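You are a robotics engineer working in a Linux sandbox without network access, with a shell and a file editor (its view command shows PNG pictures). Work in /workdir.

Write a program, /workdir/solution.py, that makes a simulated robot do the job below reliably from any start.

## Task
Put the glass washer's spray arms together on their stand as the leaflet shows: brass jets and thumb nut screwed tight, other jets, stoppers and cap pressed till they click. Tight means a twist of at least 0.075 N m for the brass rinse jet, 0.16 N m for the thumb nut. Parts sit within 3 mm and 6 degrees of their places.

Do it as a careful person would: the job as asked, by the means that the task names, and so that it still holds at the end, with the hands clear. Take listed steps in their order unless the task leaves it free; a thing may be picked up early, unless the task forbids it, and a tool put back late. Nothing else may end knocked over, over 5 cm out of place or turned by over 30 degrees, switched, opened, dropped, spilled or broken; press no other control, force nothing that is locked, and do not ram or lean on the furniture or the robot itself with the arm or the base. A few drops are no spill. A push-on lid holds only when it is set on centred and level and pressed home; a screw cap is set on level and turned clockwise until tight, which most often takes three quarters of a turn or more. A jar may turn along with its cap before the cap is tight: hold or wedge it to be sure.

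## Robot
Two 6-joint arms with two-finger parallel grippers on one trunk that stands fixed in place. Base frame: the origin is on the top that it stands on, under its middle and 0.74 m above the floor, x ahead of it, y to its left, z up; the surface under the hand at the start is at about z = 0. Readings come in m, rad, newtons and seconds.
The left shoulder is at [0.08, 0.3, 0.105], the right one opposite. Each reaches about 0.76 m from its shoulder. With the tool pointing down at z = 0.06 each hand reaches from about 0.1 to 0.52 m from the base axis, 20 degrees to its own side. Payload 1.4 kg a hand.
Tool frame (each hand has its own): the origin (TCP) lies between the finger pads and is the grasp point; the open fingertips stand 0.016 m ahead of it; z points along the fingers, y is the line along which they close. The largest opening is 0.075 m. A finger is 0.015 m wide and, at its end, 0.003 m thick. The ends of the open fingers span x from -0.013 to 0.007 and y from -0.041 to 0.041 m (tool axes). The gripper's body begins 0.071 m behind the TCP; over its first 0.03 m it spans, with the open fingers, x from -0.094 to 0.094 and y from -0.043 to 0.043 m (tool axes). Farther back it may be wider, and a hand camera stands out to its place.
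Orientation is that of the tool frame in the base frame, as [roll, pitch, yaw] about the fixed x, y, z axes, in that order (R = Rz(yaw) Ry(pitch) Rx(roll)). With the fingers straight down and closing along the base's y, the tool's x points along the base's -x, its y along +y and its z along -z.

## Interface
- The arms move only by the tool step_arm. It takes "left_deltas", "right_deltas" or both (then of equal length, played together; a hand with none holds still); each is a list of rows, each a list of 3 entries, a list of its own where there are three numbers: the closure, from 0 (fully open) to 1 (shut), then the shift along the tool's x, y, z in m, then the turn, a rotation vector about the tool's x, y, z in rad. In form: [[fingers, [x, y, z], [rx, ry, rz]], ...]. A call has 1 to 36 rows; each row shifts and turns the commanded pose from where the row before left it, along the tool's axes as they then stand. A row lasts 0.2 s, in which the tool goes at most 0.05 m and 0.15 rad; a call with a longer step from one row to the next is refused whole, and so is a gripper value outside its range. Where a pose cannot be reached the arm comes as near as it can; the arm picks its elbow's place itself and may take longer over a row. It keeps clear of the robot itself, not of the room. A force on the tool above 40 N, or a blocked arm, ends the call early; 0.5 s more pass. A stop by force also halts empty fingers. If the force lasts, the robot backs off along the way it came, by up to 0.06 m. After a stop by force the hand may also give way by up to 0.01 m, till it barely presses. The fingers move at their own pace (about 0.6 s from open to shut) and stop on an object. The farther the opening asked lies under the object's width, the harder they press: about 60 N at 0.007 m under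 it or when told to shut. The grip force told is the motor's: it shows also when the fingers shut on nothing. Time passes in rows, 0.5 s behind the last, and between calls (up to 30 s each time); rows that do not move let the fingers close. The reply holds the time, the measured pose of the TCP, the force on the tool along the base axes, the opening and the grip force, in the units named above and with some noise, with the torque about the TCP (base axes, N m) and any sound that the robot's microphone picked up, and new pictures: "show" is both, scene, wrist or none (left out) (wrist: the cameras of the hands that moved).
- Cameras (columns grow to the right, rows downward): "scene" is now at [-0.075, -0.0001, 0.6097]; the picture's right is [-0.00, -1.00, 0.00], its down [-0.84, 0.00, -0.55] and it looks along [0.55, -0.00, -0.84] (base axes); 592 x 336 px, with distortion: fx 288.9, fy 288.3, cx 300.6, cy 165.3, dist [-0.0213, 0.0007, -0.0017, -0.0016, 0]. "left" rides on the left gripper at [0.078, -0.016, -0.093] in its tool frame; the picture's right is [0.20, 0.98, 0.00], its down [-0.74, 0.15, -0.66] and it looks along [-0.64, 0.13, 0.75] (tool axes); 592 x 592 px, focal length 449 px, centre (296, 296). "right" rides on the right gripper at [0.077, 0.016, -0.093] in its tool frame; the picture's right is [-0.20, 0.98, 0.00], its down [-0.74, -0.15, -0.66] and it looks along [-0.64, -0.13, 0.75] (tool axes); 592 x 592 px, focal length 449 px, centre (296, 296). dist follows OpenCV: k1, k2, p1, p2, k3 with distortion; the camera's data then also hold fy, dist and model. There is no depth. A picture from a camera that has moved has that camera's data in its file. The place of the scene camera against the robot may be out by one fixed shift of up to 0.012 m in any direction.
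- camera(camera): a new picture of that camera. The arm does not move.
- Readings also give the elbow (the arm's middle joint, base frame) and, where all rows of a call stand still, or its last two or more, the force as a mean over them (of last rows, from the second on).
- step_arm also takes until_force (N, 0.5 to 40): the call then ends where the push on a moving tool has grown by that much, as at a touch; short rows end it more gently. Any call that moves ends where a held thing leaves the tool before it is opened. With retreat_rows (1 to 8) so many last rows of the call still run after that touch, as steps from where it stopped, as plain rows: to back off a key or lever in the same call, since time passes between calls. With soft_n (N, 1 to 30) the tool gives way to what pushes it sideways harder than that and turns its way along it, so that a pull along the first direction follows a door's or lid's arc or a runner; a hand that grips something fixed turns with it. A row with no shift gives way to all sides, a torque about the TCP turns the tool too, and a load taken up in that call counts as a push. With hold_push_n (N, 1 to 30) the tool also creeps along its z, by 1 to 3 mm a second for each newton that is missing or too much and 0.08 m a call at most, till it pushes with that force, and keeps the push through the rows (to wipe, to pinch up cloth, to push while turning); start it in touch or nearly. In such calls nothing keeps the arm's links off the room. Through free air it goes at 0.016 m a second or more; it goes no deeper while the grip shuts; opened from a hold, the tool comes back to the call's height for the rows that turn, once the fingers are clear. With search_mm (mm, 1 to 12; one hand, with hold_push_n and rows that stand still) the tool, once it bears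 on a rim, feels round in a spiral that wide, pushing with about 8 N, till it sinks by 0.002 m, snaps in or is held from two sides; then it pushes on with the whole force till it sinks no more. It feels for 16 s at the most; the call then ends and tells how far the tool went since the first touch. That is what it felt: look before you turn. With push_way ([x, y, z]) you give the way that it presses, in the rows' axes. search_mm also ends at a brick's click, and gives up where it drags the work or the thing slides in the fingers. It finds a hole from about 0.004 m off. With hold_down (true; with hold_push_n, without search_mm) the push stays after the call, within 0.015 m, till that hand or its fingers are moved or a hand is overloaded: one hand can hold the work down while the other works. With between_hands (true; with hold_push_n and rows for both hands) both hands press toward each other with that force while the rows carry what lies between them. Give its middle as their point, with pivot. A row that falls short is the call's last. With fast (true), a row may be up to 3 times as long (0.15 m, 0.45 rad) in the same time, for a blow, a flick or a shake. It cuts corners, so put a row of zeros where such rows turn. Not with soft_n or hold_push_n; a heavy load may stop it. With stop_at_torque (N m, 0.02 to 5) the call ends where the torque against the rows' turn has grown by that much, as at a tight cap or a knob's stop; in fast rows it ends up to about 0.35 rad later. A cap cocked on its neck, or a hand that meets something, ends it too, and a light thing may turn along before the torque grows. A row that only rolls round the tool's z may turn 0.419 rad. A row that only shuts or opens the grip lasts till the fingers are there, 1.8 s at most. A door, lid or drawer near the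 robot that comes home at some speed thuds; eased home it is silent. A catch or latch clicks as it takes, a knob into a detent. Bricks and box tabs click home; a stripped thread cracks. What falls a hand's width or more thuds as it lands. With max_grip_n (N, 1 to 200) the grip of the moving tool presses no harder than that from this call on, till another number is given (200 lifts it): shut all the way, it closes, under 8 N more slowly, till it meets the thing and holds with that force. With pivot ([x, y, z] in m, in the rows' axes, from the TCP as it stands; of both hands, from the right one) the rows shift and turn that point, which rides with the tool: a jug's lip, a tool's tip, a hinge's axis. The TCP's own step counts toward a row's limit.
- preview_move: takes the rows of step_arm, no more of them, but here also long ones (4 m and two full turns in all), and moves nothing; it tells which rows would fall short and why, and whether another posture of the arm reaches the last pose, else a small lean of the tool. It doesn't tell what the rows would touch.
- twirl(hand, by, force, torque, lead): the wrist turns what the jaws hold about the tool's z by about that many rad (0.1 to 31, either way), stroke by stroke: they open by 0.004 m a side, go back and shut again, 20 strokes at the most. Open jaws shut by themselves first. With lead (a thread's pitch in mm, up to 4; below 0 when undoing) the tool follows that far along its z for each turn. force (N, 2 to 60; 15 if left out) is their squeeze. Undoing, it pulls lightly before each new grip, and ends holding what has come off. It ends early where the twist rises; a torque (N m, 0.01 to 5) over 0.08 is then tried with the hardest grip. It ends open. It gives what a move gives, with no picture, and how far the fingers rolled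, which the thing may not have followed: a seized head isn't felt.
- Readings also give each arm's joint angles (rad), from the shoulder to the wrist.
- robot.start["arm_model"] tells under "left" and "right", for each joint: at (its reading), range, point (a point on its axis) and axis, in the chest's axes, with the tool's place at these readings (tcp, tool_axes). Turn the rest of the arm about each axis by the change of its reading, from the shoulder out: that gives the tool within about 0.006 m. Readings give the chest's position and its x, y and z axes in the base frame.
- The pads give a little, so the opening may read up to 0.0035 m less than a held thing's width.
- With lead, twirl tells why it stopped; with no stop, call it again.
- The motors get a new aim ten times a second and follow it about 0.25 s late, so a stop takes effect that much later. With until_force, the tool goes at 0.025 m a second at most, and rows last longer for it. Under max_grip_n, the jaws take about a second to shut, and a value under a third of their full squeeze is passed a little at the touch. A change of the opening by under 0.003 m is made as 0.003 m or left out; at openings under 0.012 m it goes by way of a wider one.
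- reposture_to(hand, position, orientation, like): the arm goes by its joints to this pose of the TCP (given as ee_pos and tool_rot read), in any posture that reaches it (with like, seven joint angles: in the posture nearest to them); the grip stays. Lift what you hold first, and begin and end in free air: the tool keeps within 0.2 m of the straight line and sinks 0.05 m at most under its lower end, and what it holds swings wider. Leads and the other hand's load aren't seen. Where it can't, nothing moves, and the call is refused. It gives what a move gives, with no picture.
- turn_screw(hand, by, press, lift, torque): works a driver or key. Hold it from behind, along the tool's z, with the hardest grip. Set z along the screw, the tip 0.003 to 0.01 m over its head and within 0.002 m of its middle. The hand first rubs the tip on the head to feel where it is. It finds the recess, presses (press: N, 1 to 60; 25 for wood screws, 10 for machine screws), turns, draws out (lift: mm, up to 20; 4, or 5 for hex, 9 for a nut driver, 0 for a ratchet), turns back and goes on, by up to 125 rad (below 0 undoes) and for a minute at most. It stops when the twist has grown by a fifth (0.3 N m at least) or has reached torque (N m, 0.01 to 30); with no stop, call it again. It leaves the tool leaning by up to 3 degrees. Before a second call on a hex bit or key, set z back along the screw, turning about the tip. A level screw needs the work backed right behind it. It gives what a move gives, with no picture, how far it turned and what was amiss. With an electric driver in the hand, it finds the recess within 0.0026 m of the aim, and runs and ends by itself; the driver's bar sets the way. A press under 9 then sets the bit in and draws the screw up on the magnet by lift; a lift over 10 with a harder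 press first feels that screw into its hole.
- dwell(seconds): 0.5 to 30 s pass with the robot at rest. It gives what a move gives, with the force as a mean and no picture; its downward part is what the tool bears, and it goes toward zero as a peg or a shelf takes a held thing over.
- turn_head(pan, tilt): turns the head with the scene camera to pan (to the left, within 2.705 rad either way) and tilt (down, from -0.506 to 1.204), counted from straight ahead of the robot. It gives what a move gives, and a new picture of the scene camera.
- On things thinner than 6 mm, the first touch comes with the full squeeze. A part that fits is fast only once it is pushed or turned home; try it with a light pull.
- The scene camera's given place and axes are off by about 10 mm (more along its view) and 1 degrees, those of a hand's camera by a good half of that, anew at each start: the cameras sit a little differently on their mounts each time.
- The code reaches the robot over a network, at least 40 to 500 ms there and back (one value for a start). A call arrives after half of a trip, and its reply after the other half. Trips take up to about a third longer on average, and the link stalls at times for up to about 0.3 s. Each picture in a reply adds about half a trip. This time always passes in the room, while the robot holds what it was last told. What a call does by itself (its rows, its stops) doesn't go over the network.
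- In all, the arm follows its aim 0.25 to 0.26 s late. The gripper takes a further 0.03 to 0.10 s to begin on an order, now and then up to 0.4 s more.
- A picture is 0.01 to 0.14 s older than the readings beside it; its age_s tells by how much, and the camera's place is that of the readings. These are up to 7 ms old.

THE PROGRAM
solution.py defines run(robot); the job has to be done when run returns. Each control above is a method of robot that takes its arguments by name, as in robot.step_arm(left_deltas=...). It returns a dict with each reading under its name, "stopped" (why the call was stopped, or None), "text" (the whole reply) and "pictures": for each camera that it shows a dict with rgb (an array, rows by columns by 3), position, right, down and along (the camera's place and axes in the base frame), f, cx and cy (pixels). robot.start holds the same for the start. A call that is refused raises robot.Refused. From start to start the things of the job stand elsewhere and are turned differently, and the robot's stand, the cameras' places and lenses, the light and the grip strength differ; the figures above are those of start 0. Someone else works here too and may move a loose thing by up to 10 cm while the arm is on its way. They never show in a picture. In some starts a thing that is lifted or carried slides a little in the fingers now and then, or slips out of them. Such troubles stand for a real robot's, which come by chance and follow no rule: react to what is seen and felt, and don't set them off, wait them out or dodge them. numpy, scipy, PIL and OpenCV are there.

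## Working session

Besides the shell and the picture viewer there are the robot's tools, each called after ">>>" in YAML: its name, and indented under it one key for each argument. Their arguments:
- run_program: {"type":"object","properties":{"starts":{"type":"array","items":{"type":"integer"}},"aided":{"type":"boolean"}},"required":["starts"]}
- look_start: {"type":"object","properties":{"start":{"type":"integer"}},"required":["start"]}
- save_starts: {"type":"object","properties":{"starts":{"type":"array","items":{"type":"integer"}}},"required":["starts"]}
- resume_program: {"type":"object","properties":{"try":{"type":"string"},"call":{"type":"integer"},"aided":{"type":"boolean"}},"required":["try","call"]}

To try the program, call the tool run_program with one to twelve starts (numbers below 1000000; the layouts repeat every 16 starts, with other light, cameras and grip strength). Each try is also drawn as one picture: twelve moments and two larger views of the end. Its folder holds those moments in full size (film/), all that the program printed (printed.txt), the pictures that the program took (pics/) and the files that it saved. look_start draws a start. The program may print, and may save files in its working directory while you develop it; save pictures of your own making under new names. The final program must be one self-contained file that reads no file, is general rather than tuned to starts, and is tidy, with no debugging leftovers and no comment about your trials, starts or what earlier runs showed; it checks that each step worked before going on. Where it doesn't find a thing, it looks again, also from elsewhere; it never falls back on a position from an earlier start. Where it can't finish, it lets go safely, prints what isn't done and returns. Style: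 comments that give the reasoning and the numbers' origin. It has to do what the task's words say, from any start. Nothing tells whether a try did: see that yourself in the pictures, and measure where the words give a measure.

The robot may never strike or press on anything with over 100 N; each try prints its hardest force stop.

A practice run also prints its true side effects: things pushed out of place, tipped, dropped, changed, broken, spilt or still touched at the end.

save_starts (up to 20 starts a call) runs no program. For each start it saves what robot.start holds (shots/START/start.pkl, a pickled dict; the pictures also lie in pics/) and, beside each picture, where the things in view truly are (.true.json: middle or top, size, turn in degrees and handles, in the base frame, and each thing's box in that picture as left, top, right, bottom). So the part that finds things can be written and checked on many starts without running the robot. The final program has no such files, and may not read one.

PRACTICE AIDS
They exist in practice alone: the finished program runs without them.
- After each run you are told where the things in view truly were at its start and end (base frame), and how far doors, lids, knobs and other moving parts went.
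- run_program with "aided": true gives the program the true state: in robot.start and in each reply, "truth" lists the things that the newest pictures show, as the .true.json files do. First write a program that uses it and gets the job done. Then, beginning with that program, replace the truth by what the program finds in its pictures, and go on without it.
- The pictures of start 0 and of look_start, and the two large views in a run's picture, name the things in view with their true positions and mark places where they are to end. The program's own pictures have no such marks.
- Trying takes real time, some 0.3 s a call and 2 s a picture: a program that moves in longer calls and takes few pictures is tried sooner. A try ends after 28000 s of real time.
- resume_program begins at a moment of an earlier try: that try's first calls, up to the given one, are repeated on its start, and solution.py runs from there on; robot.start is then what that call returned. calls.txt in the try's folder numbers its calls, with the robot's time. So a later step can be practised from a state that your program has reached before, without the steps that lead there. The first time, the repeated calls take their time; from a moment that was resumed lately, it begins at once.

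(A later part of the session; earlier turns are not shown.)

>>> run_program:
  starts: [0,1]

```text
start 0: the program ran to its end; ended at 360 s after 121 calls; force stops 0; side effects: none; picture: runs/008_start0/film.png
truly, at the start (base frame, m): spray arm stand middle [0.325, -0.105, 0.074], turned -90.0 degrees; bearing ring middle [0.277, 0.379, 0.013], turned -76.0 degrees; bearing ring middle [0.333, 0.191, 0.013], turned 28.0 degrees; bearing ring middle [0.369, 0.134, 0.013], turned 164.0 degrees; spacer sleeve middle [0.447, 0.262, 0.019], turned -85.0 degrees; wash arm middle [0.325, 0.335, 0.032], turned 0.0 degrees; rinse arm middle [0.268, 0.22, 0.021], turned 103.0 degrees; drive jet middle [0.314, -0.539, 0.009], turned 84.0 degrees; wash jet middle [0.423, -0.502, 0.017], turned 110.0 degrees; wash jet middle [0.459, -0.37, 0.017], turned -27.0 degrees; wash jet middle [0.253, -0.375, 0.017], turned 70.0 degrees; wash jet middle [0.267, -0.321, 0.017], turned 116.0 degrees; drive jet middle [0.272, -0.451, 0.017], turned -96.0 degrees; end stopper middle [0.364, -0.47, 0.019], turned -178.0 degrees; end stopper middle [0.428, -0.424, 0.019], turned 156.0 degrees; brass rinse jet middle [0.269, -0.41, 0.017], turned -9.0 degrees
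truly, at the end (base frame, m): spray arm stand middle [0.325, -0.105, 0.074], turned -90.0 degrees; bearing ring middle [0.277, 0.379, 0.013], turned -76.0 degrees; bearing ring middle [0.333, 0.191, 0.013], turned 28.0 degrees; bearing ring middle [0.369, 0.134, 0.013], turned 164.0 degrees; spacer sleeve middle [0.447, 0.262, 0.019], turned -85.0 degrees; wash arm middle [0.325, 0.335, 0.032], turned 0.0 degrees; rinse arm middle [0.268, 0.22, 0.021], turned 103.0 degrees; wash jet middle [0.423, -0.502, 0.017], turned 110.0 degrees; wash jet middle [0.459, -0.37, 0.017], turned -27.0 degrees; wash jet middle [0.253, -0.375, 0.017], turned 70.0 degrees; wash jet middle [0.267, -0.321, 0.017], turned 116.0 degrees; drive jet middle [0.272, -0.451, 0.017], turned -95.0 degrees; end stopper middle [0.36, -0.414, 0.019], turned -180.0 degrees; end stopper middle [0.428, -0.424, 0.019], turned 156.0 degrees; brass rinse jet middle [0.269, -0.41, 0.017], turned -9.0 degrees; brass rinse jet middle [0.303, -0.341, 0.017], turned -180.0 degrees
0 [ 1.1  8.2 -3.  -2.1  2.1  1.7  1.1 -0.3 -1.2] [ 7.8 12.8 13.2  9.4  8.3 10.5  2.5  3.2  2.8]
1 [ 1.7  2.7  4.1 -2.5  3.3  1.3 -0.3  0.1 -1.7] [1.4 2.7 4.3 4.7 3.8 3.1 0.5 0.8 1.2]
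2 [ 0.8  3.4  5.8 -2.6  2.4  0.2 -0.8  0.2 -2.4] [1.2 1.4 3.4 3.3 1.7 2.2 0.7 0.3 0.9]
3 [ 0.7  1.9  5.4 -2.   2.3 -0.  -0.9  0.1 -1.9] [1.4 2.8 3.4 3.2 1.5 1.6 0.6 0.3 1.3]
4 [ 1.4 -1.1  7.  -3.3  2.9  1.3 -0.8  0.5 -1.3] [1.3 6.3 3.7 3.3 2.8 3.4 1.  0.6 1.3]
5 [ 0.8  1.1  9.  -4.4  2.8  0.4 -1.2  0.3 -2.6] [2.8 2.2 3.9 4.  1.3 1.5 0.7 0.5 1.2]
430.4008734226227 360.0 121

start 1: the program ran to its end; ended at 367 s after 121 calls; force stops 0; side effects: none; picture: runs/008_start1/film.png
truly, at the start (base frame, m): spray arm stand middle [0.325, -0.105, 0.074], turned -90.0 degrees; bearing ring middle [0.163, 0.251, 0.009], turned -49.0 degrees; bearing ring middle [0.278, 0.134, 0.013], turned 36.0 degrees; bearing ring middle [0.275, 0.078, 0.005], turned -161.0 degrees; spacer sleeve middle [0.434, 0.199, 0.019], turned -104.0 degrees; wash arm middle [0.325, 0.335, 0.032], turned 0.0 degrees; rinse arm middle [0.325, 0.245, 0.031], turned -90.0 degrees; drive jet middle [0.443, -0.408, 0.017], turned 12.0 degrees; wash jet middle [0.309, -0.525, 0.017], turned 160.0 degrees; wash jet middle [0.426, -0.323, 0.017], turned -42.0 degrees; wash jet middle [0.361, -0.464, 0.017], turned -43.0 degrees; wash jet middle [0.243, -0.31, 0.017], turned -74.0 degrees; drive jet middle [0.25, -0.39, 0.017], turned 109.0 degrees; end stopper middle [0.185, -0.308, 0.019], turned -105.0 degrees; end stopper middle [0.468, -0.337, 0.019], turned -32.0 degrees; brass rinse jet middle [0.329, -0.348, 0.017], turned -40.0 degrees
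truly, at the end (base frame, m): spray arm stand middle [0.325, -0.105, 0.074], turned -90.0 degrees; bearing ring middle [0.163, 0.251, 0.009], turned -49.0 degrees; bearing ring middle [0.278, 0.134, 0.013], turned 36.0 degrees; bearing ring middle [0.275, 0.078, 0.005], turned -161.0 degrees; spacer sleeve middle [0.434, 0.199, 0.019], turned -104.0 degrees; wash arm middle [0.325, 0.335, 0.032], turned 0.0 degrees; rinse arm middle [0.325, 0.245, 0.031], turned -90.0 degrees; drive jet middle [0.443, -0.408, 0.017], turned 12.0 degrees; wash jet middle [0.309, -0.525, 0.017], turned 160.0 degrees; wash jet middle [0.426, -0.323, 0.017], turned -42.0 degrees; wash jet middle [0.361, -0.464, 0.017], turned -43.0 degrees; wash jet middle [0.243, -0.31, 0.017], turned -74.0 degrees; drive jet middle [0.25, -0.39, 0.017], turned 109.0 degrees; end stopper middle [0.185, -0.308, 0.019], turned -105.0 degrees; end stopper middle [0.468, -0.337, 0.019], turned -32.0 degrees; brass rinse jet middle [0.329, -0.348, 0.017], turned -40.0 degrees
0 [ 1.2  6.5 -1.9 -2.2  2.1  1.9  0.9 -0.2 -1.1] [ 5.9 13.2 14.3  9.8  9.5 11.1  2.6  2.8  2.9]
1 [ 2.6 -0.3  6.6 -2.   2.6  3.1 -0.9  0.9 -1.6] [1.9 3.5 3.8 3.9 4.1 3.6 0.7 0.8 1.1]
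2 [ 1.5  0.7  9.4 -3.6  2.8  1.5 -1.3  0.6 -2.5] [1.8 3.2 2.6 1.8 1.5 1.3 0.7 0.5 0.6]
3 [ 1.1 -0.5  9.3 -2.7  2.1  0.8 -1.6  0.6 -2.2] [1.5 3.2 2.6 2.  1.5 2.  0.7 0.3 0.9]
4 [ 1.2 -2.4  7.2 -1.9  2.   1.6 -1.1  0.7 -0.9] [2.  6.2 3.7 3.3 3.1 5.5 1.  0.7 1.3]
5 [ 1.4 -1.8 10.1 -3.6  2.6  1.3 -1.5  0.7 -2. ] [2.6 3.7 3.5 3.6 2.  2.5 0.9 0.4 0.9]
442.8112518787384 367.3 121
```

```bash
cd /workdir; ls; cat dev/base.py
```

```text
dev
pics
runs
shots
solution.py
start0
tmp
import numpy as np, pickle, sys, os
from scipy.spatial.transform import Rotation as Rot
np.set_printoptions(suppress=True,linewidth=200,precision=4)
J6=[0,1,3,4,5,6]
DOWN=np.diag([-1.,1,-1])
def rotv(v): return Rot.from_rotvec(v).as_matrix()
def logr(R): return Rot.from_matrix(R).as_rotvec()
def T(R,p):
    M=np.eye(4);M[:3,:3]=R;M[:3,3]=p;return M
def pose(r,h): return T(Rot.from_euler('xyz',r[h+'_tool_rot']).as_matrix(),r[h+'_ee_pos'])
def ori(yaw,pitch=0,roll=0):
    return rotv([0,0,np.radians(yaw)])@rotv([0,-np.radians(pitch),0])@DOWN@rotv([0,0,np.radians(roll)])
class Kin:
    def __init__(s,start,h):
        m=start['arm_model'][h];c=np.array(start['chest position'])
        s.at=np.array(m['at'])[J6];s.rng=np.array(m['range'])[J6]
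        s.pt=np.array(m['point'])[J6]+c;a=np.array(m['axis'])[J6];s.ax=a/np.linalg.norm(a,axis=1)[:,None]
        s.T0=T(Rot.from_matrix(np.array(m['tool_axes']).T).as_matrix(),np.array(m['tcp'])+c)
    def fk(s,q,jac=False):
        M=np.eye(4);A=[];P=[]
        for i in range(6):
            A.append(M[:3,:3]@s.ax[i]);P.append(M[:3,:3]@s.pt[i]+M[:3,3])
            R=rotv(s.ax[i]*(q[i]-s.at[i]));M=M@T(R,s.pt[i]-R@s.pt[i])
        M=M@s.T0
        if not jac: return M
        A=np.array(A);P=np.array(P)
        return M,np.vstack([np.cross(A,M[:3,3]-P).T,A.T])
    def ik(s,M,q=None):
        if q is None:
            b=M[:3,3]-s.pt[0];q=np.array([np.arctan2(b[1],b[0])*s.ax[0][2],.3,1.5,1.2,1.57,0])
        q=np.array(q,float)
        for _ in range(60):
            C,J=s.fk(q,True)
            e=np.r_[M[:3,3]-C[:3,3],logr(M[:3,:3]@C[:3,:3].T)]
            if np.abs(e).max()<1e-7: return q
            d=np.linalg.solve(J.T@J+1e-6*np.eye(6),J.T@e);q+=d*min(1,.4/np.abs(d).max())
        return None
    def ok(s,q,m=0.0): return q is not None and bool(np.all(q>s.rng[:,0]+m) and np.all(q<s.rng[:,1]-m))
class Rec:
    def __init__(s,robot):
        s.robot=robot;s.log=[];s.start=robot.start;s.Refused=robot.Refused
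    def __getattr__(s,n):
        def f(**k):
            r=getattr(s.robot,n)(**k);s.log.append((n,k,r));return r
        return f
    def save(s): pickle.dump((s.start,s.log),open('log.pkl','wb'))
class Arm:
    def __init__(s,robot,h):
        s.robot=robot;s.h=h;s.k=Kin(robot.start,h);s.r=robot.start;s.cmd=pose(s.r,h);s.g=0
    @property
    def q(s): return np.array(s.r[s.h+'_joint angles'])[J6]
    @property
    def pose(s): return pose(s.r,s.h)
    def play(s,poses,still=0,**k):
        rows=[];C=s.cmd
        for M in poses:
            D=np.linalg.inv(C)@M;rows.append([s.g,D[:3,3].tolist(),logr(D[:3,:3]).tolist()]);C=M
        rows+=[[s.g,[0,0,0],[0,0,0]]]*still
        while rows:
            kk=dict(k)
            if len(rows)>36: kk.pop('show',None)
            s.r=s.robot.step_arm(**{s.h+'_deltas':rows[:36]},**kk);rows=rows[36:]
        s.cmd=C;s.r['cmd']=C;s.r['hand']=s.h
        return s.r
    def line(s,M,step=.03,rs=.1,**k):
        rv=logr(s.cmd[:3,:3].T@M[:3,:3]);d=M[:3,3]-s.cmd[:3,3]
        n=int(max(1,np.ceil(np.linalg.norm(d)/step),np.ceil(np.linalg.norm(rv)/rs)))
        return s.play([T(s.cmd[:3,:3]@rotv(rv*i/n),s.cmd[:3,3]+d*i/n) for i in range(1,n+1)],**k)
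    def joint(s,M,**k):
        q0=s.k.ik(s.cmd,s.q);q1=s.k.ik(M)
        assert s.k.ok(q1,0.01),q1
        n=1
        while True:
            P=[s.k.fk(q0+(q1-q0)*i/n) for i in range(n+1)]
            if all(np.linalg.norm(a[:3,3]-b[:3,3])<.04 and np.linalg.norm(logr(a[:3,:3].T@b[:3,:3]))<.13 for a,b in zip(P,P[1:])): break
            n+=1
        return s.play(P[1:],**k)
    def err(s):
        M=s.pose;return np.r_[(M[:3,3]-s.cmd[:3,3])*1000,np.degrees(logr(M[:3,:3]@s.cmd[:3,:3].T))].round(2)
```

```bash
cd /workdir; cat dev/vis.py; cat dev/crop.py; cat dev/a5.py; cat dev/a7.py; cat solution.py
```

```text
import numpy as np, cv2
from scipy.spatial.transform import Rotation as Rot
def rotv(v): return cv2.Rodrigues(np.asarray(v,float))[0]
def logr(R): return Rot.from_matrix(R).as_rotvec()
def T(R=None,p=(0,0,0)):
    M=np.eye(4)
    if R is not None: M[:3,:3]=R
    M[:3,3]=p;return M
inv=np.linalg.inv
def app(M,P): return P@M[:3,:3].T+M[:3,3]
def unit(v): return v/np.maximum(np.linalg.norm(v,axis=-1,keepdims=True),1e-12)
class Lathe:
    """profile: closed (r,z) outline in mm, counter-clockwise (bottom first, outwards, up, inwards)"""
    def __init__(s,profile,at=(0,0,0),smooth=(),dark=()):
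        s.p=np.array(profile,float)/1000;s.at=np.array(at,float)/1000;s.smooth=smooth
        d=np.roll(s.p,-1,0)-s.p;s.d=d;s.n=unit(np.c_[d[:,1],-d[:,0]])
        s.real=(s.p[:,0]+np.roll(s.p[:,0],-1))>0
    def edges(s,eye,step):
        e=eye-s.at;P=[];D=[]
        for i,(r,z) in enumerate(s.p):
            if r>0:
                a=np.linspace(0,2*np.pi,max(12,int(2*np.pi*r/step)),endpoint=False);c,sn=np.cos(a),np.sin(a)
                out=e[0]*c+e[1]*sn-r
                f=[s.n[k,0]*out+s.n[k,1]*(e[2]-z)>0 for k in (i-1,i)]
                keep=f[0]^f[1] if i in s.smooth else f[0]|f[1]
                P.append(np.c_[r*c,r*sn,z+0*c][keep]);D.append(np.c_[-sn,c,0*c][keep])
            nr,nz=s.n[i]
            if s.real[i] and nr>0.05:
                k=(r-nz/nr*(e[2]-z))/max(np.hypot(e[0],e[1]),1e-9)
                if abs(k)<1:
                    m=max(1,round(np.linalg.norm(s.d[i])/step));t=(np.arange(m)+.5)/m
                    rz=s.p[i]+t[:,None]*s.d[i]
                    for a in np.arctan2(e[1],e[0])+np.arccos(k)*np.array([1,-1]):
                        B=np.array([[np.cos(a),np.sin(a),0],[0,0,1]])
                        P.append(rz@B);D.append(np.tile(unit(s.d[i])@B,(m,1)))
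        return np.vstack(P)+s.at,np.vstack(D)
    def hides(s,P,V):
        O=(P-s.at)[:,None];V=V[:,None];p=s.p[s.real];d=s.d[s.real].copy()
        d[np.abs(d[:,1])<1e-6,1]=1e-6
        k=d[:,0]/d[:,1];r0=p[:,0]+k*(O[...,2]-p[:,1]);rv=k*V[...,2]
        a=V[...,0]**2+V[...,1]**2-rv**2;b=O[...,0]*V[...,0]+O[...,1]*V[...,1]-r0*rv;c=O[...,0]**2+O[...,1]**2-r0**2
        disc=b*b-a*c;root=np.sqrt(np.maximum(disc,0));hit=False
        for sg in (1,-1):
            t=(-b+sg*root)/a;u=(O[...,2]+t*V[...,2]-p[:,1])/d[:,1]
            hit=hit|((disc>0)&(t>6e-4)&(u>=0)&(u<=1))
        return hit.any(1)
class Convex:
    def __init__(s,V,plain=False):
        from scipy.spatial import ConvexHull
        V=np.array(V,float)/1000;h=ConvexHull(V);s.N=h.equations[:,:3];s.c=-h.equations[:,3];s.plain=plain
        E=[(*np.delete(t,k),i,j) for i,t in enumerate(h.simplices) for k,j in enumerate(h.neighbors[i]) if j>i and s.N[i]@s.N[j]<.9999]
        E=np.array(E);s.a=V[E[:,0]];s.d=V[E[:,1]]-s.a;s.Nf=s.N[E[:,2:]];s.cf=s.c[E[:,2:]]
        s.soft=plain|((s.Nf[:,0]*s.Nf[:,1]).sum(1)>.8)
        u=np.unique(h.equations.round(6),axis=0);s.N=u[:,:3];s.c=-u[:,3]
    def edges(s,eye,step):
        f=s.Nf@eye>s.cf;k=np.where(s.soft,f[:,0]^f[:,1],f[:,0]|f[:,1])
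        a,d=s.a[k],s.d[k];m=np.maximum(1,np.round(np.linalg.norm(d,axis=1)/step)).astype(int)
        i=np.repeat(np.arange(len(m)),m);t=(np.arange(len(i))-(np.cumsum(m)-m)[i]+.5)/m[i]
        return a[i]+t[:,None]*d[i],unit(d)[i]
    def hides(s,P,V):
        num=s.c-P@s.N.T-1e-4;den=V@s.N.T;den[np.abs(den)<1e-9]=1e-9;t=num/den
        return np.where(den>0,t,np.inf).min(1)>np.maximum(np.where(den<0,t,-np.inf).max(1),0)
def box(x0,x1,y0,y1,z0,z1,plain=False): return Convex([(x,y,z) for x in (x0,x1) for y in (y0,y1) for z in (z0,z1)],plain)
class Wire:
    def __init__(s,V): s.V=np.array(V,float)/1000
    def edges(s,eye,step):
        a=s.V[:-1];d=np.diff(s.V,axis=0);m=np.maximum(1,np.round(np.linalg.norm(d,axis=1)/step)).astype(int)
        i=np.repeat(np.arange(len(m)),m);t=(np.arange(len(i))-(np.cumsum(m)-m)[i]+.5)/m[i]
        return a[i]+t[:,None]*d[i],unit(d)[i]
    def hides(s,P,V): return np.zeros(len(P),bool)
def cyl(r,z0,z1,at=(0,0,0),bore=0): return Lathe([(bore,z0),(r,z0),(r,z1),(bore,z1)],at)
def outline(shapes,eye,step):
    E=[s.edges(eye,step) for s in shapes];P=np.vstack([e[0] for e in E]);D=np.vstack([e[1] for e in E])
    V=unit(eye-P);ok=np.ones(len(P),bool)
    for s in shapes: ok&=~s.hides(P,V)
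    return P[ok],D[ok]
def sample(img,uv):
    sh=uv.shape[:-1];u=uv.reshape(-1,2).astype(np.float32);n=len(u)
    u=np.vstack([u,np.zeros((-n%1024,2),np.float32)]).reshape(-1,1024,2)
    o=cv2.remap(img,u,None,cv2.INTER_LINEAR,borderMode=cv2.BORDER_CONSTANT)
    return o.reshape((-1,)+img.shape[2:])[:n].reshape(sh+img.shape[2:])
def campose(pic):
    return T(Rot.from_matrix(np.array([pic['right'],pic['down'],pic['along']]).T).as_matrix(),pic['position'])
class View:
    def __init__(s,pic,mask=None):
        s.rgb=pic['rgb'];s.f=pic['f'];s.c=np.array([pic['cx'],pic['cy']])-.5;s.pose=campose(pic)
        s.log=cv2.GaussianBlur(s.rgb.astype(np.float32),(0,0),.8)
        s.free=np.ones(s.rgb.shape[:2],np.float32) if mask is None else mask.astype(np.float32)
        s.free[:3]=s.free[-3:]=0;s.free[:,:3]=s.free[:,-3:]=0
    def px(s,C): return s.c+s.f*C[...,:2]/np.maximum(C[...,2:],1e-3)
    def project(s,P): return s.px(app(inv(s.pose),P))
    def points(s,shapes,M,step_px=4):
        """M: object in camera frame"""
        P,D=outline(shapes,inv(M)[:3,3],step_px*np.linalg.norm(M[:3,3])/s.f)
        C=app(M,P);uv=s.px(C);t=unit(s.px(app(M,P+D*1e-4))-uv);n=np.c_[-t[:,1],t[:,0]]
        ok=(sample(s.free,uv)>.99)&(C[:,2]>.02)
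        return P[ok],C[ok],uv[ok],n[ok]
    def seek(s,uv,n,reach):
        k=np.arange(-reach-2,reach+2.1,.5);t=np.c_[n[:,1],-n[:,0]]
        G=uv[:,None]+k[None,:,None]*n[:,None]
        pr=sum(sample(s.log,G+j*t[:,None]) for j in (-1.5,0,1.5))/3
        g=np.linalg.norm(pr[:,2:]-pr[:,:-2],axis=2);k=k[1:-1];lev=pr.mean(2)[:,2:-2]+25
        fr=cv2.erode(sample(s.free,G),np.ones((1,7),np.uint8))[:,2:-2]>.99
        a,b,c=g[:,:-2],g[:,1:-1],g[:,2:];k=k[1:-1]
        off=k+.25*(a-c)/np.minimum(a-2*b+c,-1e-9)
        peak=(b>=a)&(b>c)&fr;b=b/lev;w=np.where(peak,b**2/(b**2+.06**2),0)
        i=(w*np.sqrt(np.sqrt(b))*np.exp(-.5*(k/(.7*reach))**2)).argmax(1);r=np.arange(len(uv))
        return np.where(w[r,i]>0,off[r,i],0),w[r,i]
    def jac(s,C,n,M):
        """d residual / d(shift, turn about object's origin), camera axes"""
        g=s.f*np.c_[n/C[:,2:],-(n*C[:,:2]).sum(1)/C[:,2]**2]
        return np.c_[g,np.cross(C-M[:3,3],g)]
    def fit(s,shapes,M,sp=.02,sr=.2,reaches=(12,8,5,3,2,2),step=4):
        M0=M;W=np.diag([1/sp**2]*3+[1/sr**2]*3)
        for reach in reaches:
            P,C,uv,n=s.points(shapes,M,step)
            if len(P)<6: return M,np.zeros((6,6)),0
            d,w=s.seek(uv,n,reach);J=s.jac(C,n,M);x=np.zeros(6)
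            e=np.r_[M[:3,3]-M0[:3,3],logr(M[:3,:3]@M0[:3,:3].T)]
            for sc in (reach,reach/2,reach/3,reach/4):
                ww=w/(1+((d-J@x)/sc)**2)**2;H=J.T@(J*ww[:,None])
                x=np.linalg.solve(H+W,J.T@(ww*d)-W@e)
            M=T(rotv(x[3:])@M[:3,:3],M[:3,3]+x[:3])
        return M,H,float((w*np.exp(-.5*(d-J@x)**2)).mean())
    def draw(s,im,shapes,M,col=(0,0,255),k=1):
        for p in s.points(shapes,M,3)[2]: cv2.circle(im,tuple(((p+.5)*k*8-4).astype(int)),6,col,-1,cv2.LINE_AA,3)
def pnp(v,P,uv,M):
    from scipy.optimize import least_squares
    f=lambda x:T(rotv(x[3:])@M[:3,:3],M[:3,3]+x[:3])
    r=least_squares(lambda x:(v.px(app(f(x),P))-uv).ravel(),np.zeros(6));return f(r.x),r.fun

def parfit(make,par,obs,reach=3,iters=3,fixed=(),prior=1.0,sp=.02,sr=.2,quiet=False):
    """obs: list of [view,M,extra]; make(par dict, extra)->shapes"""
    from scipy.spatial import cKDTree
    names=[k for k in par if k not in fixed];p0=dict(par)
    for it in range(iters):
        Hs=np.eye(len(names))/prior**2;bs=np.array([p0[k]-par[k] for k in names])/prior**2;sc=[]
        cache={}
        def mk(k,ex):
            if (k,ex) not in cache: cache[k,ex]=make(par if k is None else {**par,k:par[k]+.05},ex)
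            return cache[k,ex]
        for o in obs:
            v,M,ex=o[:3];sh=mk(None,ex)
            if sp>0: M,H,q=v.fit(sh,M,sp,sr,reaches=(reach+1,reach));o[1]=M;sc.append(q)
            P,C,uv,n=v.points(sh,M)
            if len(P)<10: continue
            d,w=v.seek(uv,n,reach);w=w/(1+(d/(reach/2))**2)**2;J=v.jac(C,n,M);K=[]
            for k in names:
                P2,_,u2,n2=v.points(mk(k,ex),M,2)
                dd,j=cKDTree(np.c_[u2,5*(n2[:,0]**2-n2[:,1]**2),10*n2[:,0]*n2[:,1],P2*500]).query(np.c_[uv,5*(n[:,0]**2-n[:,1]**2),10*n[:,0]*n[:,1],P*500])
                nn=unit(n2[j]*np.sign((n2[j]*n).sum(1))[:,None]+n)
                g=((u2[j]-uv)*nn).sum(1)/.05;w=w*((dd<3)&(np.abs(g)<2.5*v.f/1000/C[:,2]));K.append(g)
            K=np.array(K).T;Wj=J*w[:,None];A=Wj.T@K
            Hi=inv(J.T@Wj+np.diag([1/sp**2]*3+[1/sr**2]*3)) if sp>0 else np.zeros((6,6))
            Hs+=K.T@(K*w[:,None])-A.T@Hi@A;bs+=K.T@(w*d)-A.T@Hi@(Wj.T@d)
        x=np.linalg.solve(Hs,bs)
        par={**par,**{k:par[k]+dx for k,dx in zip(names,x)}}
        if not quiet and it==iters-1: print(np.round(np.mean(sc),3) if sc else '',', '.join(f'{k}={float(v):.2f}' for k,v in par.items()),'step',np.abs(x).max().round(2))
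    return par
def show(obs,make,par,name,n=3,k=1,zoom=None):
    from crop import mont
    ims=[]
    for o in obs:
        v,M,ex=o[:3];im=cv2.resize(v.rgb[:,:,::-1],None,fx=k,fy=k,interpolation=cv2.INTER_CUBIC);v.draw(im,make(par,ex),M,k=k)
        if zoom:
            c=(v.px(M[:3,3])*k).astype(int);z=zoom;im=np.pad(im,((z,z),(z,z),(0,0)))[max(c[1],0):c[1]+2*z,max(c[0],0):c[0]+2*z]
        ims.append(im[::-1,::-1])
    mont(ims,n,name)
FINGER=[[(x,y,z) for x0,y1,z in secs for x in (7,x0) for y in (0,y1)] for secs in ([(-4,2.8,16),(-29,7.6,-11.2)],[(-29,7.6,-11.2),(-64,23.3,-49),(-90,25,-72)])]
def fmask(v,X,w):
    m=np.ones(v.rgb.shape[:2],np.uint8)
    for sg in (1,-1):
        for V in FINGER:
            V=np.array(V)/1000;V[:,1]=sg*(V[:,1]+w/2)
            cv2.fillConvexPoly(m,cv2.convexHull(v.px(app(inv(X),V)).astype(np.int32)),0)
    V=np.array([(x,y,z) for x in (12,-94) for y in (-60,60) for z in (-60,-100)])/1000
    cv2.fillConvexPoly(m,cv2.convexHull(v.px(app(inv(X),V)).astype(np.int32)),0)
    v.free*=cv2.erode(m,np.ones((7,7),np.uint8))
def fingers(w,h):
    o=[]
    for sg in (1,-1):
        f=lambda V:Wire([(x,sg*(y+w*500),z) for x,y,z in V])
        o.append(f([(7,0,16),(7,2.8,16),(7,7.58,-11.16),(7,23.28,-49)]))
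        if w*500-sg*(16 if h=='right' else -16)>8: o.append(f([(7,0,16),(-3.96,0,16),(-16.57,.11,2.42),(-51.83,2.49,-36)]))
    return o
def mount(s,h):
    from base import pose
    v=View(s['pictures'][h]);N=inv(v.pose)@pose(s,h)
    best=max((v.fit(fingers(s[h+'_width'],h),T(None,(dx,dy,0))@N,.005,.005) for dx in (-.006,0,.006) for dy in (-.006,0,.006)),key=lambda r:r[2])
    return inv(best[0])
def hview(r,h,X):
    from base import pose
    v=View(r['pictures'][h]);fmask(v,X,r[h+'_width']);v.nom=v.pose;v.tool=pose(r,h);v.pose=v.tool@X;v.r=r;return v
def score(v,shapes,M,blur=0):
    P,C,uv,n=v.points(shapes,M,6)
    return (v.seek(uv,n,2)[1]).sum() if len(P) else 0
import cv2,numpy as np
def crop(rgb,x,y,w,h,k,gain=1,rot=True,grid=10):
    im=rgb[::-1,::-1,::-1] if rot else rgb[:,:,::-1]
    im=np.ascontiguousarray(im[y:y+h,x:x+w]);im=(255*(im/255.)**(1/gain)).astype(np.uint8)
    im=cv2.resize(im,None,fx=k,fy=k,interpolation=cv2.INTER_CUBIC)
    if grid:
        for u in range(-(-x//grid)*grid,x+w,grid):
            p=int((u-x+.5)*k);cv2.line(im,(p,0),(p,8),(0,0,255),1)
            if u%(2*grid)==0: cv2.putText(im,str(u),(p-12,20),0,.4,(0,0,255),1)
        for u in range(-(-y//grid)*grid,y+h,grid):
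            p=int((u-y+.5)*k);cv2.line(im,(0,p),(8,p),(0,0,255),1)
            if u%(2*grid)==0: cv2.putText(im,str(u),(9,p+4),0,.4,(0,0,255),1)
    return im
def mont(ims,n,name):
    h=max(i.shape[0] for i in ims);w=max(i.shape[1] for i in ims)
    ims=[np.pad(i,((0,h-i.shape[0]),(0,w-i.shape[1]),(0,0))) for i in ims]
    while len(ims)%n: ims.append(ims[0]*0)
    cv2.imwrite(name,np.vstack([np.hstack(ims[i:i+n]) for i in range(0,len(ims),n)]))
import pickle,sys;sys.path.insert(0,'dev')
from vis import *
np.set_printoptions(suppress=True,linewidth=200,precision=2)
par=dict(ww=28,th=9,cw=27,lo=92.5,lw=19.5,lt=4,ls=40,lz=50.5,li=15,hi=85,hz=107.5,hs=98,hb=93,hw=13,hn=9,pw=6,pt=5,sh=123,col=25,cr=15,sr=7,tr=4,tc=1,sc=1)
def make(p,ex):
    g=type('G',(),p)
    o=[box(-145,145,-g.ww,g.ww,0,g.th),Lathe([(0,g.th),(g.cr,g.th),(g.cr,g.col),(g.sr,g.col),(g.sr,g.sh-g.sc),(g.sr-g.sc,g.sh),(g.tr,g.sh),(g.tr,148-g.tc),(g.tr-g.tc,148),(0,148)])]
    for s in (1,-1):
        o+=[box(-g.cw,g.cw,s*g.ww,s*135,0,g.th),box(s*g.lo-g.lt,s*g.lo+g.lt,-g.lw,g.lw,g.th,g.ls,True),box(-g.pw,g.pw,s*g.hi-g.pt,s*g.hi+g.pt,g.th,g.hb,True),box(-g.hw,g.hw,s*g.hi-g.pt,s*g.hi+g.pt,g.hb,g.hs,True)]
        for e in (1,-1):
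            o.append(Convex([(s*g.lo+d*g.lt,e*y,z) for d in (1,-1) for y,z in ((g.li,g.ls),(g.lw,g.ls),(g.lw,g.lz),(g.lw-1,g.lz),(g.li,g.lz-5))],True))
            o.append(Convex([(e*x,s*g.hi+d*g.pt,z) for d in (1,-1) for x,z in ((g.hn,g.hs),(g.hw,g.hs),(g.hw,g.hz),(g.hw-1,g.hz),(g.hn,g.hz-5))],True))
    return o
if __name__=='__main__':
    s,L=pickle.load(open('runs/007_start0/log.pkl','rb'));X=mount(s,'right')
    S=T(rotv([0,0,-np.pi/2]),(.325,-.105,0));obs=[];sh=make(par,0)
    for l in L[18:]:
        v=hview(l[2],'right',X);tcp=v.tool[:3,3];R=rotv(np.radians([-2,2,1]));E=T(R,tcp-R@tcp+[-.002,-.009,-.003])
        M=inv(E@v.pose)@S
        best=max((v.fit(sh,T(rotv([dx,dy,0]))@M,.02,.1,reaches=(16,12,8,5,3,2),step=8) for dx,dy in ((0,0),(.03,0),(-.03,0),(0,.03),(0,-.03))),key=lambda r:r[2])
        if best[2]>.4 and len(v.points(sh,best[0])[0])>150: obs.append([v,best[0],0])
    print(len(obs))
    par=parfit(make,par,obs[:20],3,2,prior=2);par=parfit(make,par,obs[:20],2,2,prior=2)
    for o in obs: o[1]=o[0].fit(make(par,0),o[1],reaches=(3,2,2))[0]
    show(obs[:6],make,par,'tmp/m1.png')
    pickle.dump((par,[(o[0].r['right_joint angles'],o[0].tool,o[0].nom,X,S@inv(o[1]),o[0].fit(make(par,0),o[1],reaches=(2,))[1:],o[0].r['right_wrist_force'],o[0].r['cmd']) for o in obs]),open('tmp/stand.pkl','wb'))
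import pickle,sys;sys.path.insert(0,'dev')
from vis import *
from base import Kin,J6
np.set_printoptions(suppress=True,linewidth=200,precision=2)
s,L=pickle.load(open('runs/007_start0/log.pkl','rb'));k=Kin(s,'right')
par,D=pickle.load(open('tmp/stand.pkl','rb'))
def sk(v): return np.array([[0,-v[2],v[1]],[v[2],0,-v[0]],[-v[1],v[0],0]])
def feats(q,fr,opt):
    M=np.eye(4);Fs=[]
    for i in range(6):
        Fs.append((M[:3,:3],app(M,k.pt[i])));R=rotv(k.ax[i]*(q[i]-k.at[i]));M=M@T(R,k.pt[i]-R@k.pt[i])
    Tm,J=k.fk(q,True);p=Tm[:3,3];Fs.append((Tm[:3,:3],p));B=[]
    for i,(R,c) in enumerate(Fs):
        if 'geo' in opt or i in (0,6):
            B.append(np.vstack([R,0*R])*.002);B.append(np.vstack([-sk(p-c)@R,R])*.01)
    B.append(J*.02)
    if 'ecc' in opt: B+=[J*np.sin(q)*.02,J*np.cos(q)*.02]
    if 'ecc2' in opt: B+=[J*np.sin(2*q)*.005,J*np.cos(2*q)*.005]
    if 'fr' in opt: B.append(J*np.clip(fr/.01,-1,1)*.004)
    if 'sag' in opt:
        tau=np.zeros(6)
        for i,(m,c) in enumerate([(0,0),(1,(Fs[1][1]+Fs[2][1])/2),(1,(Fs[2][1]+Fs[3][1])/2),(.4,Fs[4][1]),(.4,Fs[5][1]),(.7,(Fs[5][1]+p)/2)]):
            for j in range(i+1):
                if m: tau[j]+=np.cross(c-Fs[j][1],[0,0,-9.8*m])@J[3:,j]
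        B.append(J*tau*[0,.002,.002,.01,.01,.01])
    return np.hstack(B)
Z=[]
for q,tool,nom,X,C,(H,sc),F,cmd in D:
    if 'usecam' in sys.argv: tool=nom@inv(T((inv(tool)@nom)[:3,:3],(.07732,.01581,-.09375)))
    q=k.ik(tool,np.array(q)[J6]);t=C@inv(X);e=np.r_[t[:3,3]-tool[:3,3],logr(t[:3,:3]@tool[:3,:3].T)]
    R=C[:3,:3];A=np.block([[R,-sk(t[:3,3]-[.325,-.105,0])@R],[0*R,R]])
    Z.append((q,k.ik(cmd,q)-q,e,A@inv(H)@A.T*4))
print('meas sd',np.median([np.sqrt(np.diag(z[3])) for z in Z],0)*([1000]*3+[57]*3))
for opt in (['geo'],['ecc'],['geo','fr'],['ecc','fr'],['geo','fr','sag'],['geo','fr','ecc'],['geo','fr','sag','ecc','ecc2']):
    Fm=[feats(q,fr,opt) for q,fr,e,S in Z];W=[inv(z[3]+np.diag([.0003]*3+[.001]*3)**2) for z in Z]
    H=np.eye(Fm[0].shape[1])+sum(f.T@w@f for f,w in zip(Fm,W));b=sum(f.T@w@z[2] for f,w,z in zip(Fm,W,Z))
    r=np.array([z[2]-f@np.linalg.solve(H-f.T@w@f,b-f.T@w@z[2]) for f,w,z in zip(Fm,W,Z)])*([1000]*3+[57]*3)
    print(opt,np.median(np.abs(r),0)*1.48,r.std(0))
    if opt==['geo','fr']: print(np.linalg.solve(H,b)[-6:]*.004*57)
import sys,time; sys.path.insert(0,'/workdir/dev')
from base import *
def run(robot):
    robot=Rec(robot)
    try: go(robot)
    finally: robot.save()
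def go(robot):
    a=Arm(robot,'right');rng=np.random.default_rng(0);t0=time.time()
    a.joint(T(ori(0,0),[.3,-.45,.13]),still=3)
    D=np.array([.010,.016,.015,.010,.009,.010])
    res={}
    for i in range(60):
        while True:
            M=T(ori(rng.uniform(-90,40),rng.uniform(0,15)),[rng.uniform(.27,.38),rng.uniform(-.5,-.35),rng.uniform(.08,.14)])
            q=a.k.ik(M)
            if a.k.ok(q,.07): break
        a.joint(M)
        mode=i%6
        if mode==0: amps=[]
        if mode==1: amps=[(-1)**k*x for k,x in enumerate(np.linspace(2.2,.5,12))]
        if mode==2: amps=[(-1)**k*x for k,x in enumerate(np.linspace(3,.5,24))]
        if mode==3: amps=np.repeat([(-1)**k*x for k,x in enumerate(np.linspace(2,.7,12))],2)
        if mode==4: amps=[(-1)**k*x for k,x in enumerate(np.linspace(1.7,1,24))]
        if mode==5: amps=[(-1)**k*x for k,x in enumerate(np.linspace(4,1,12))]
        sg=np.array([1,1,-1,1,1,1])
        a.play([a.k.fk(q+D*sg*x) for x in amps]+[M])
        qm=a.k.ik(a.pose,a.q)
        res.setdefault(mode,[]).append(np.r_[(qm-q)*1000,a.err()[:3]])
    for m,v in res.items(): print(m,np.mean(v,0).round(1),np.std(v,0).round(1))
    print(time.time()-t0,a.r['time'],len(robot.log))
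```

View /workdir/start0/pics/000_scene.png

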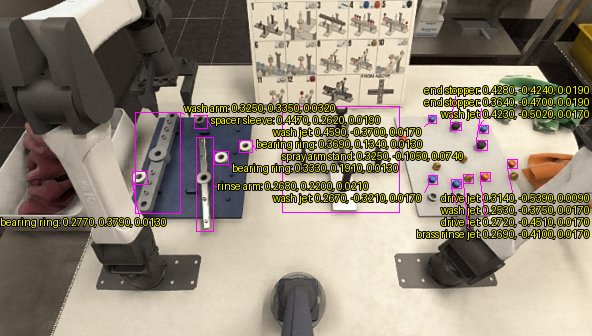

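```bash
cd /workdir; ls tmp runs runs/006_start0 runs/006_start0/pics shots/0 shots/0/pics; cat shots/0/pics/*scene*.true.json | head -c 5000
```

```text
runs:
002_start1
003_start0
004_start0
005_start0
006_start0
007_start0
008_start0
008_start1

runs/006_start0:
calls.txt
film
film.png
log.pkl
pics
printed.txt
solution.py

runs/006_start0/pics:
000_left.json
000_left.png
000_right.json
000_right.png
000_scene.json
000_scene.png
001_right.json
001_right.png
002_right.json
002_right.png
003_right.json
003_right.png
005_right.json
005_right.png
006_right.json
006_right.png
007_right.json
007_right.png
009_right.json
009_right.png
010_right.json
010_right.png
012_right.json
012_right.png
013_right.json
013_right.png
014_right.json
014_right.png
016_right.json
016_right.png
017_right.json
017_right.png
019_right.json
019_right.png
020_right.json
020_right.png
021_right.json
021_right.png
023_left.json
023_left.png
024_left.json
024_left.png
025_left.json
025_left.png
027_left.json
027_left.png
028_left.json
028_left.png
030_left.json
030_left.png
031_left.json
031_left.png
033_left.json
033_left.png
034_left.json
034_left.png
036_left.json
036_left.png
039_left.json
039_left.png
041_left.json
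041_left.png
042_left.json
042_left.png
044_right.json
044_right.png
045_left.json
045_left.png
046_scene.json
046_scene.png

shots/0:
pics
start.pkl

shots/0/pics:
000_left.json
000_left.png
000_left.true.json
000_right.json
000_right.png
000_right.true.json
000_scene.json
000_scene.png
000_scene.true.json

tmp:
m1.png
m2.png
m3.png
m4.png
s0.png
stand.pkl
{"time_s": 0.0, "things": [{"name": "spray arm stand", "centre": [0.325, -0.105, 0.074], "size": [0.29, 0.27, 0.148], "yaw": -90.0, "tilt": 0, "foot_top_z": [0.0, 0.148], "box": [282, 106, 399, 212]}, {"name": "bearing ring", "centre": [0.277, 0.379, 0.013], "size": [0.032, 0.032, 0.009], "yaw": -76.0, "tilt": 0, "foot_top_z": [0.008, 0.017], "box": [132, 171, 147, 184]}, {"name": "bearing ring", "centre": [0.333, 0.191, 0.013], "size": [0.032, 0.032, 0.009], "yaw": 28.0, "tilt": 0, "foot_top_z": [0.008, 0.017], "box": [214, 151, 228, 164]}, {"name": "bearing ring", "centre": [0.369, 0.134, 0.013], "size": [0.032, 0.032, 0.009], "yaw": 164.0, "tilt": 0, "foot_top_z": [0.008, 0.017], "box": [239, 140, 252, 152]}, {"name": "spacer sleeve", "centre": [0.447, 0.262, 0.019], "size": [0.027, 0.027, 0.022], "yaw": -85.0, "tilt": 0, "foot_top_z": [0.008, 0.03], "box": [194, 115, 207, 128]}, {"name": "wash arm", "centre": [0.325, 0.335, 0.032], "size": [0.29, 0.042, 0.027], "yaw": 0.0, "tilt": 0, "foot_top_z": [0.018, 0.045], "box": [135, 112, 180, 213]}, {"name": "rinse arm", "centre": [0.268, 0.22, 0.021], "size": [0.034, 0.256, 0.025], "yaw": 103.0, "tilt": 0, "foot_top_z": [0.008, 0.033], "box": [196, 137, 213, 231]}, {"name": "drive jet", "centre": [0.314, -0.539, 0.009], "size": [0.018, 0.018, 0.017], "yaw": 84.0, "tilt": 0, "foot_top_z": [0.0, 0.017], "box": [507, 159, 517, 168]}, {"name": "wash jet", "centre": [0.423,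 -0.502, 0.017], "size": [0.018, 0.018, 0.017], "yaw": 110.0, "tilt": 0, "foot_top_z": [0.008, 0.025], "box": [479, 125, 488, 133]}, {"name": "wash jet", "centre": [0.459, -0.37, 0.017], "size": [0.018, 0.018, 0.017], "yaw": -27.0, "tilt": 0, "foot_top_z": [0.008, 0.025], "box": [428, 115, 436, 123]}, {"name": "wash jet", "centre": [0.253, -0.375, 0.017], "size": [0.018, 0.018, 0.017], "yaw": 70.0, "tilt": 0, "foot_top_z": [0.008, 0.025], "box": [451, 179, 461, 188]}, {"name": "wash jet", "centre": [0.267, -0.321, 0.017], "size": [0.018, 0.018, 0.017], "yaw": 116.0, "tilt": 0, "foot_top_z": [0.008, 0.025], "box": [428, 175, 437, 184]}, {"name": "drive jet", "centre": [0.272, -0.451, 0.017], "size": [0.018, 0.018, 0.017], "yaw": -96.0, "tilt": 0, "foot_top_z": [0.008, 0.025], "box": [480, 172, 490, 181]}, {"name": "end stopper", "centre": [0.364, -0.47, 0.019], "size": [0.022, 0.021, 0.022], "yaw": -178.0, "tilt": 0, "foot_top_z": [0.008, 0.03], "box": [476, 140, 487, 150]}, {"name": "end stopper", "centre": [0.428, -0.424, 0.019], "size": [0.022, 0.021, 0.022], "yaw": 156.0, "tilt": 0, "foot_top_z": [0.008, 0.03], "box": [450, 122, 461, 130]}, {"name": "brass rinse jet", "centre": [0.269, -0.41, 0.017], "size": [0.017, 0.02, 0.018], "yaw": -9.0, "tilt": 0, "foot_top_z": [0.008, 0.026], "box": [463, 174, 473, 183]}]}
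```

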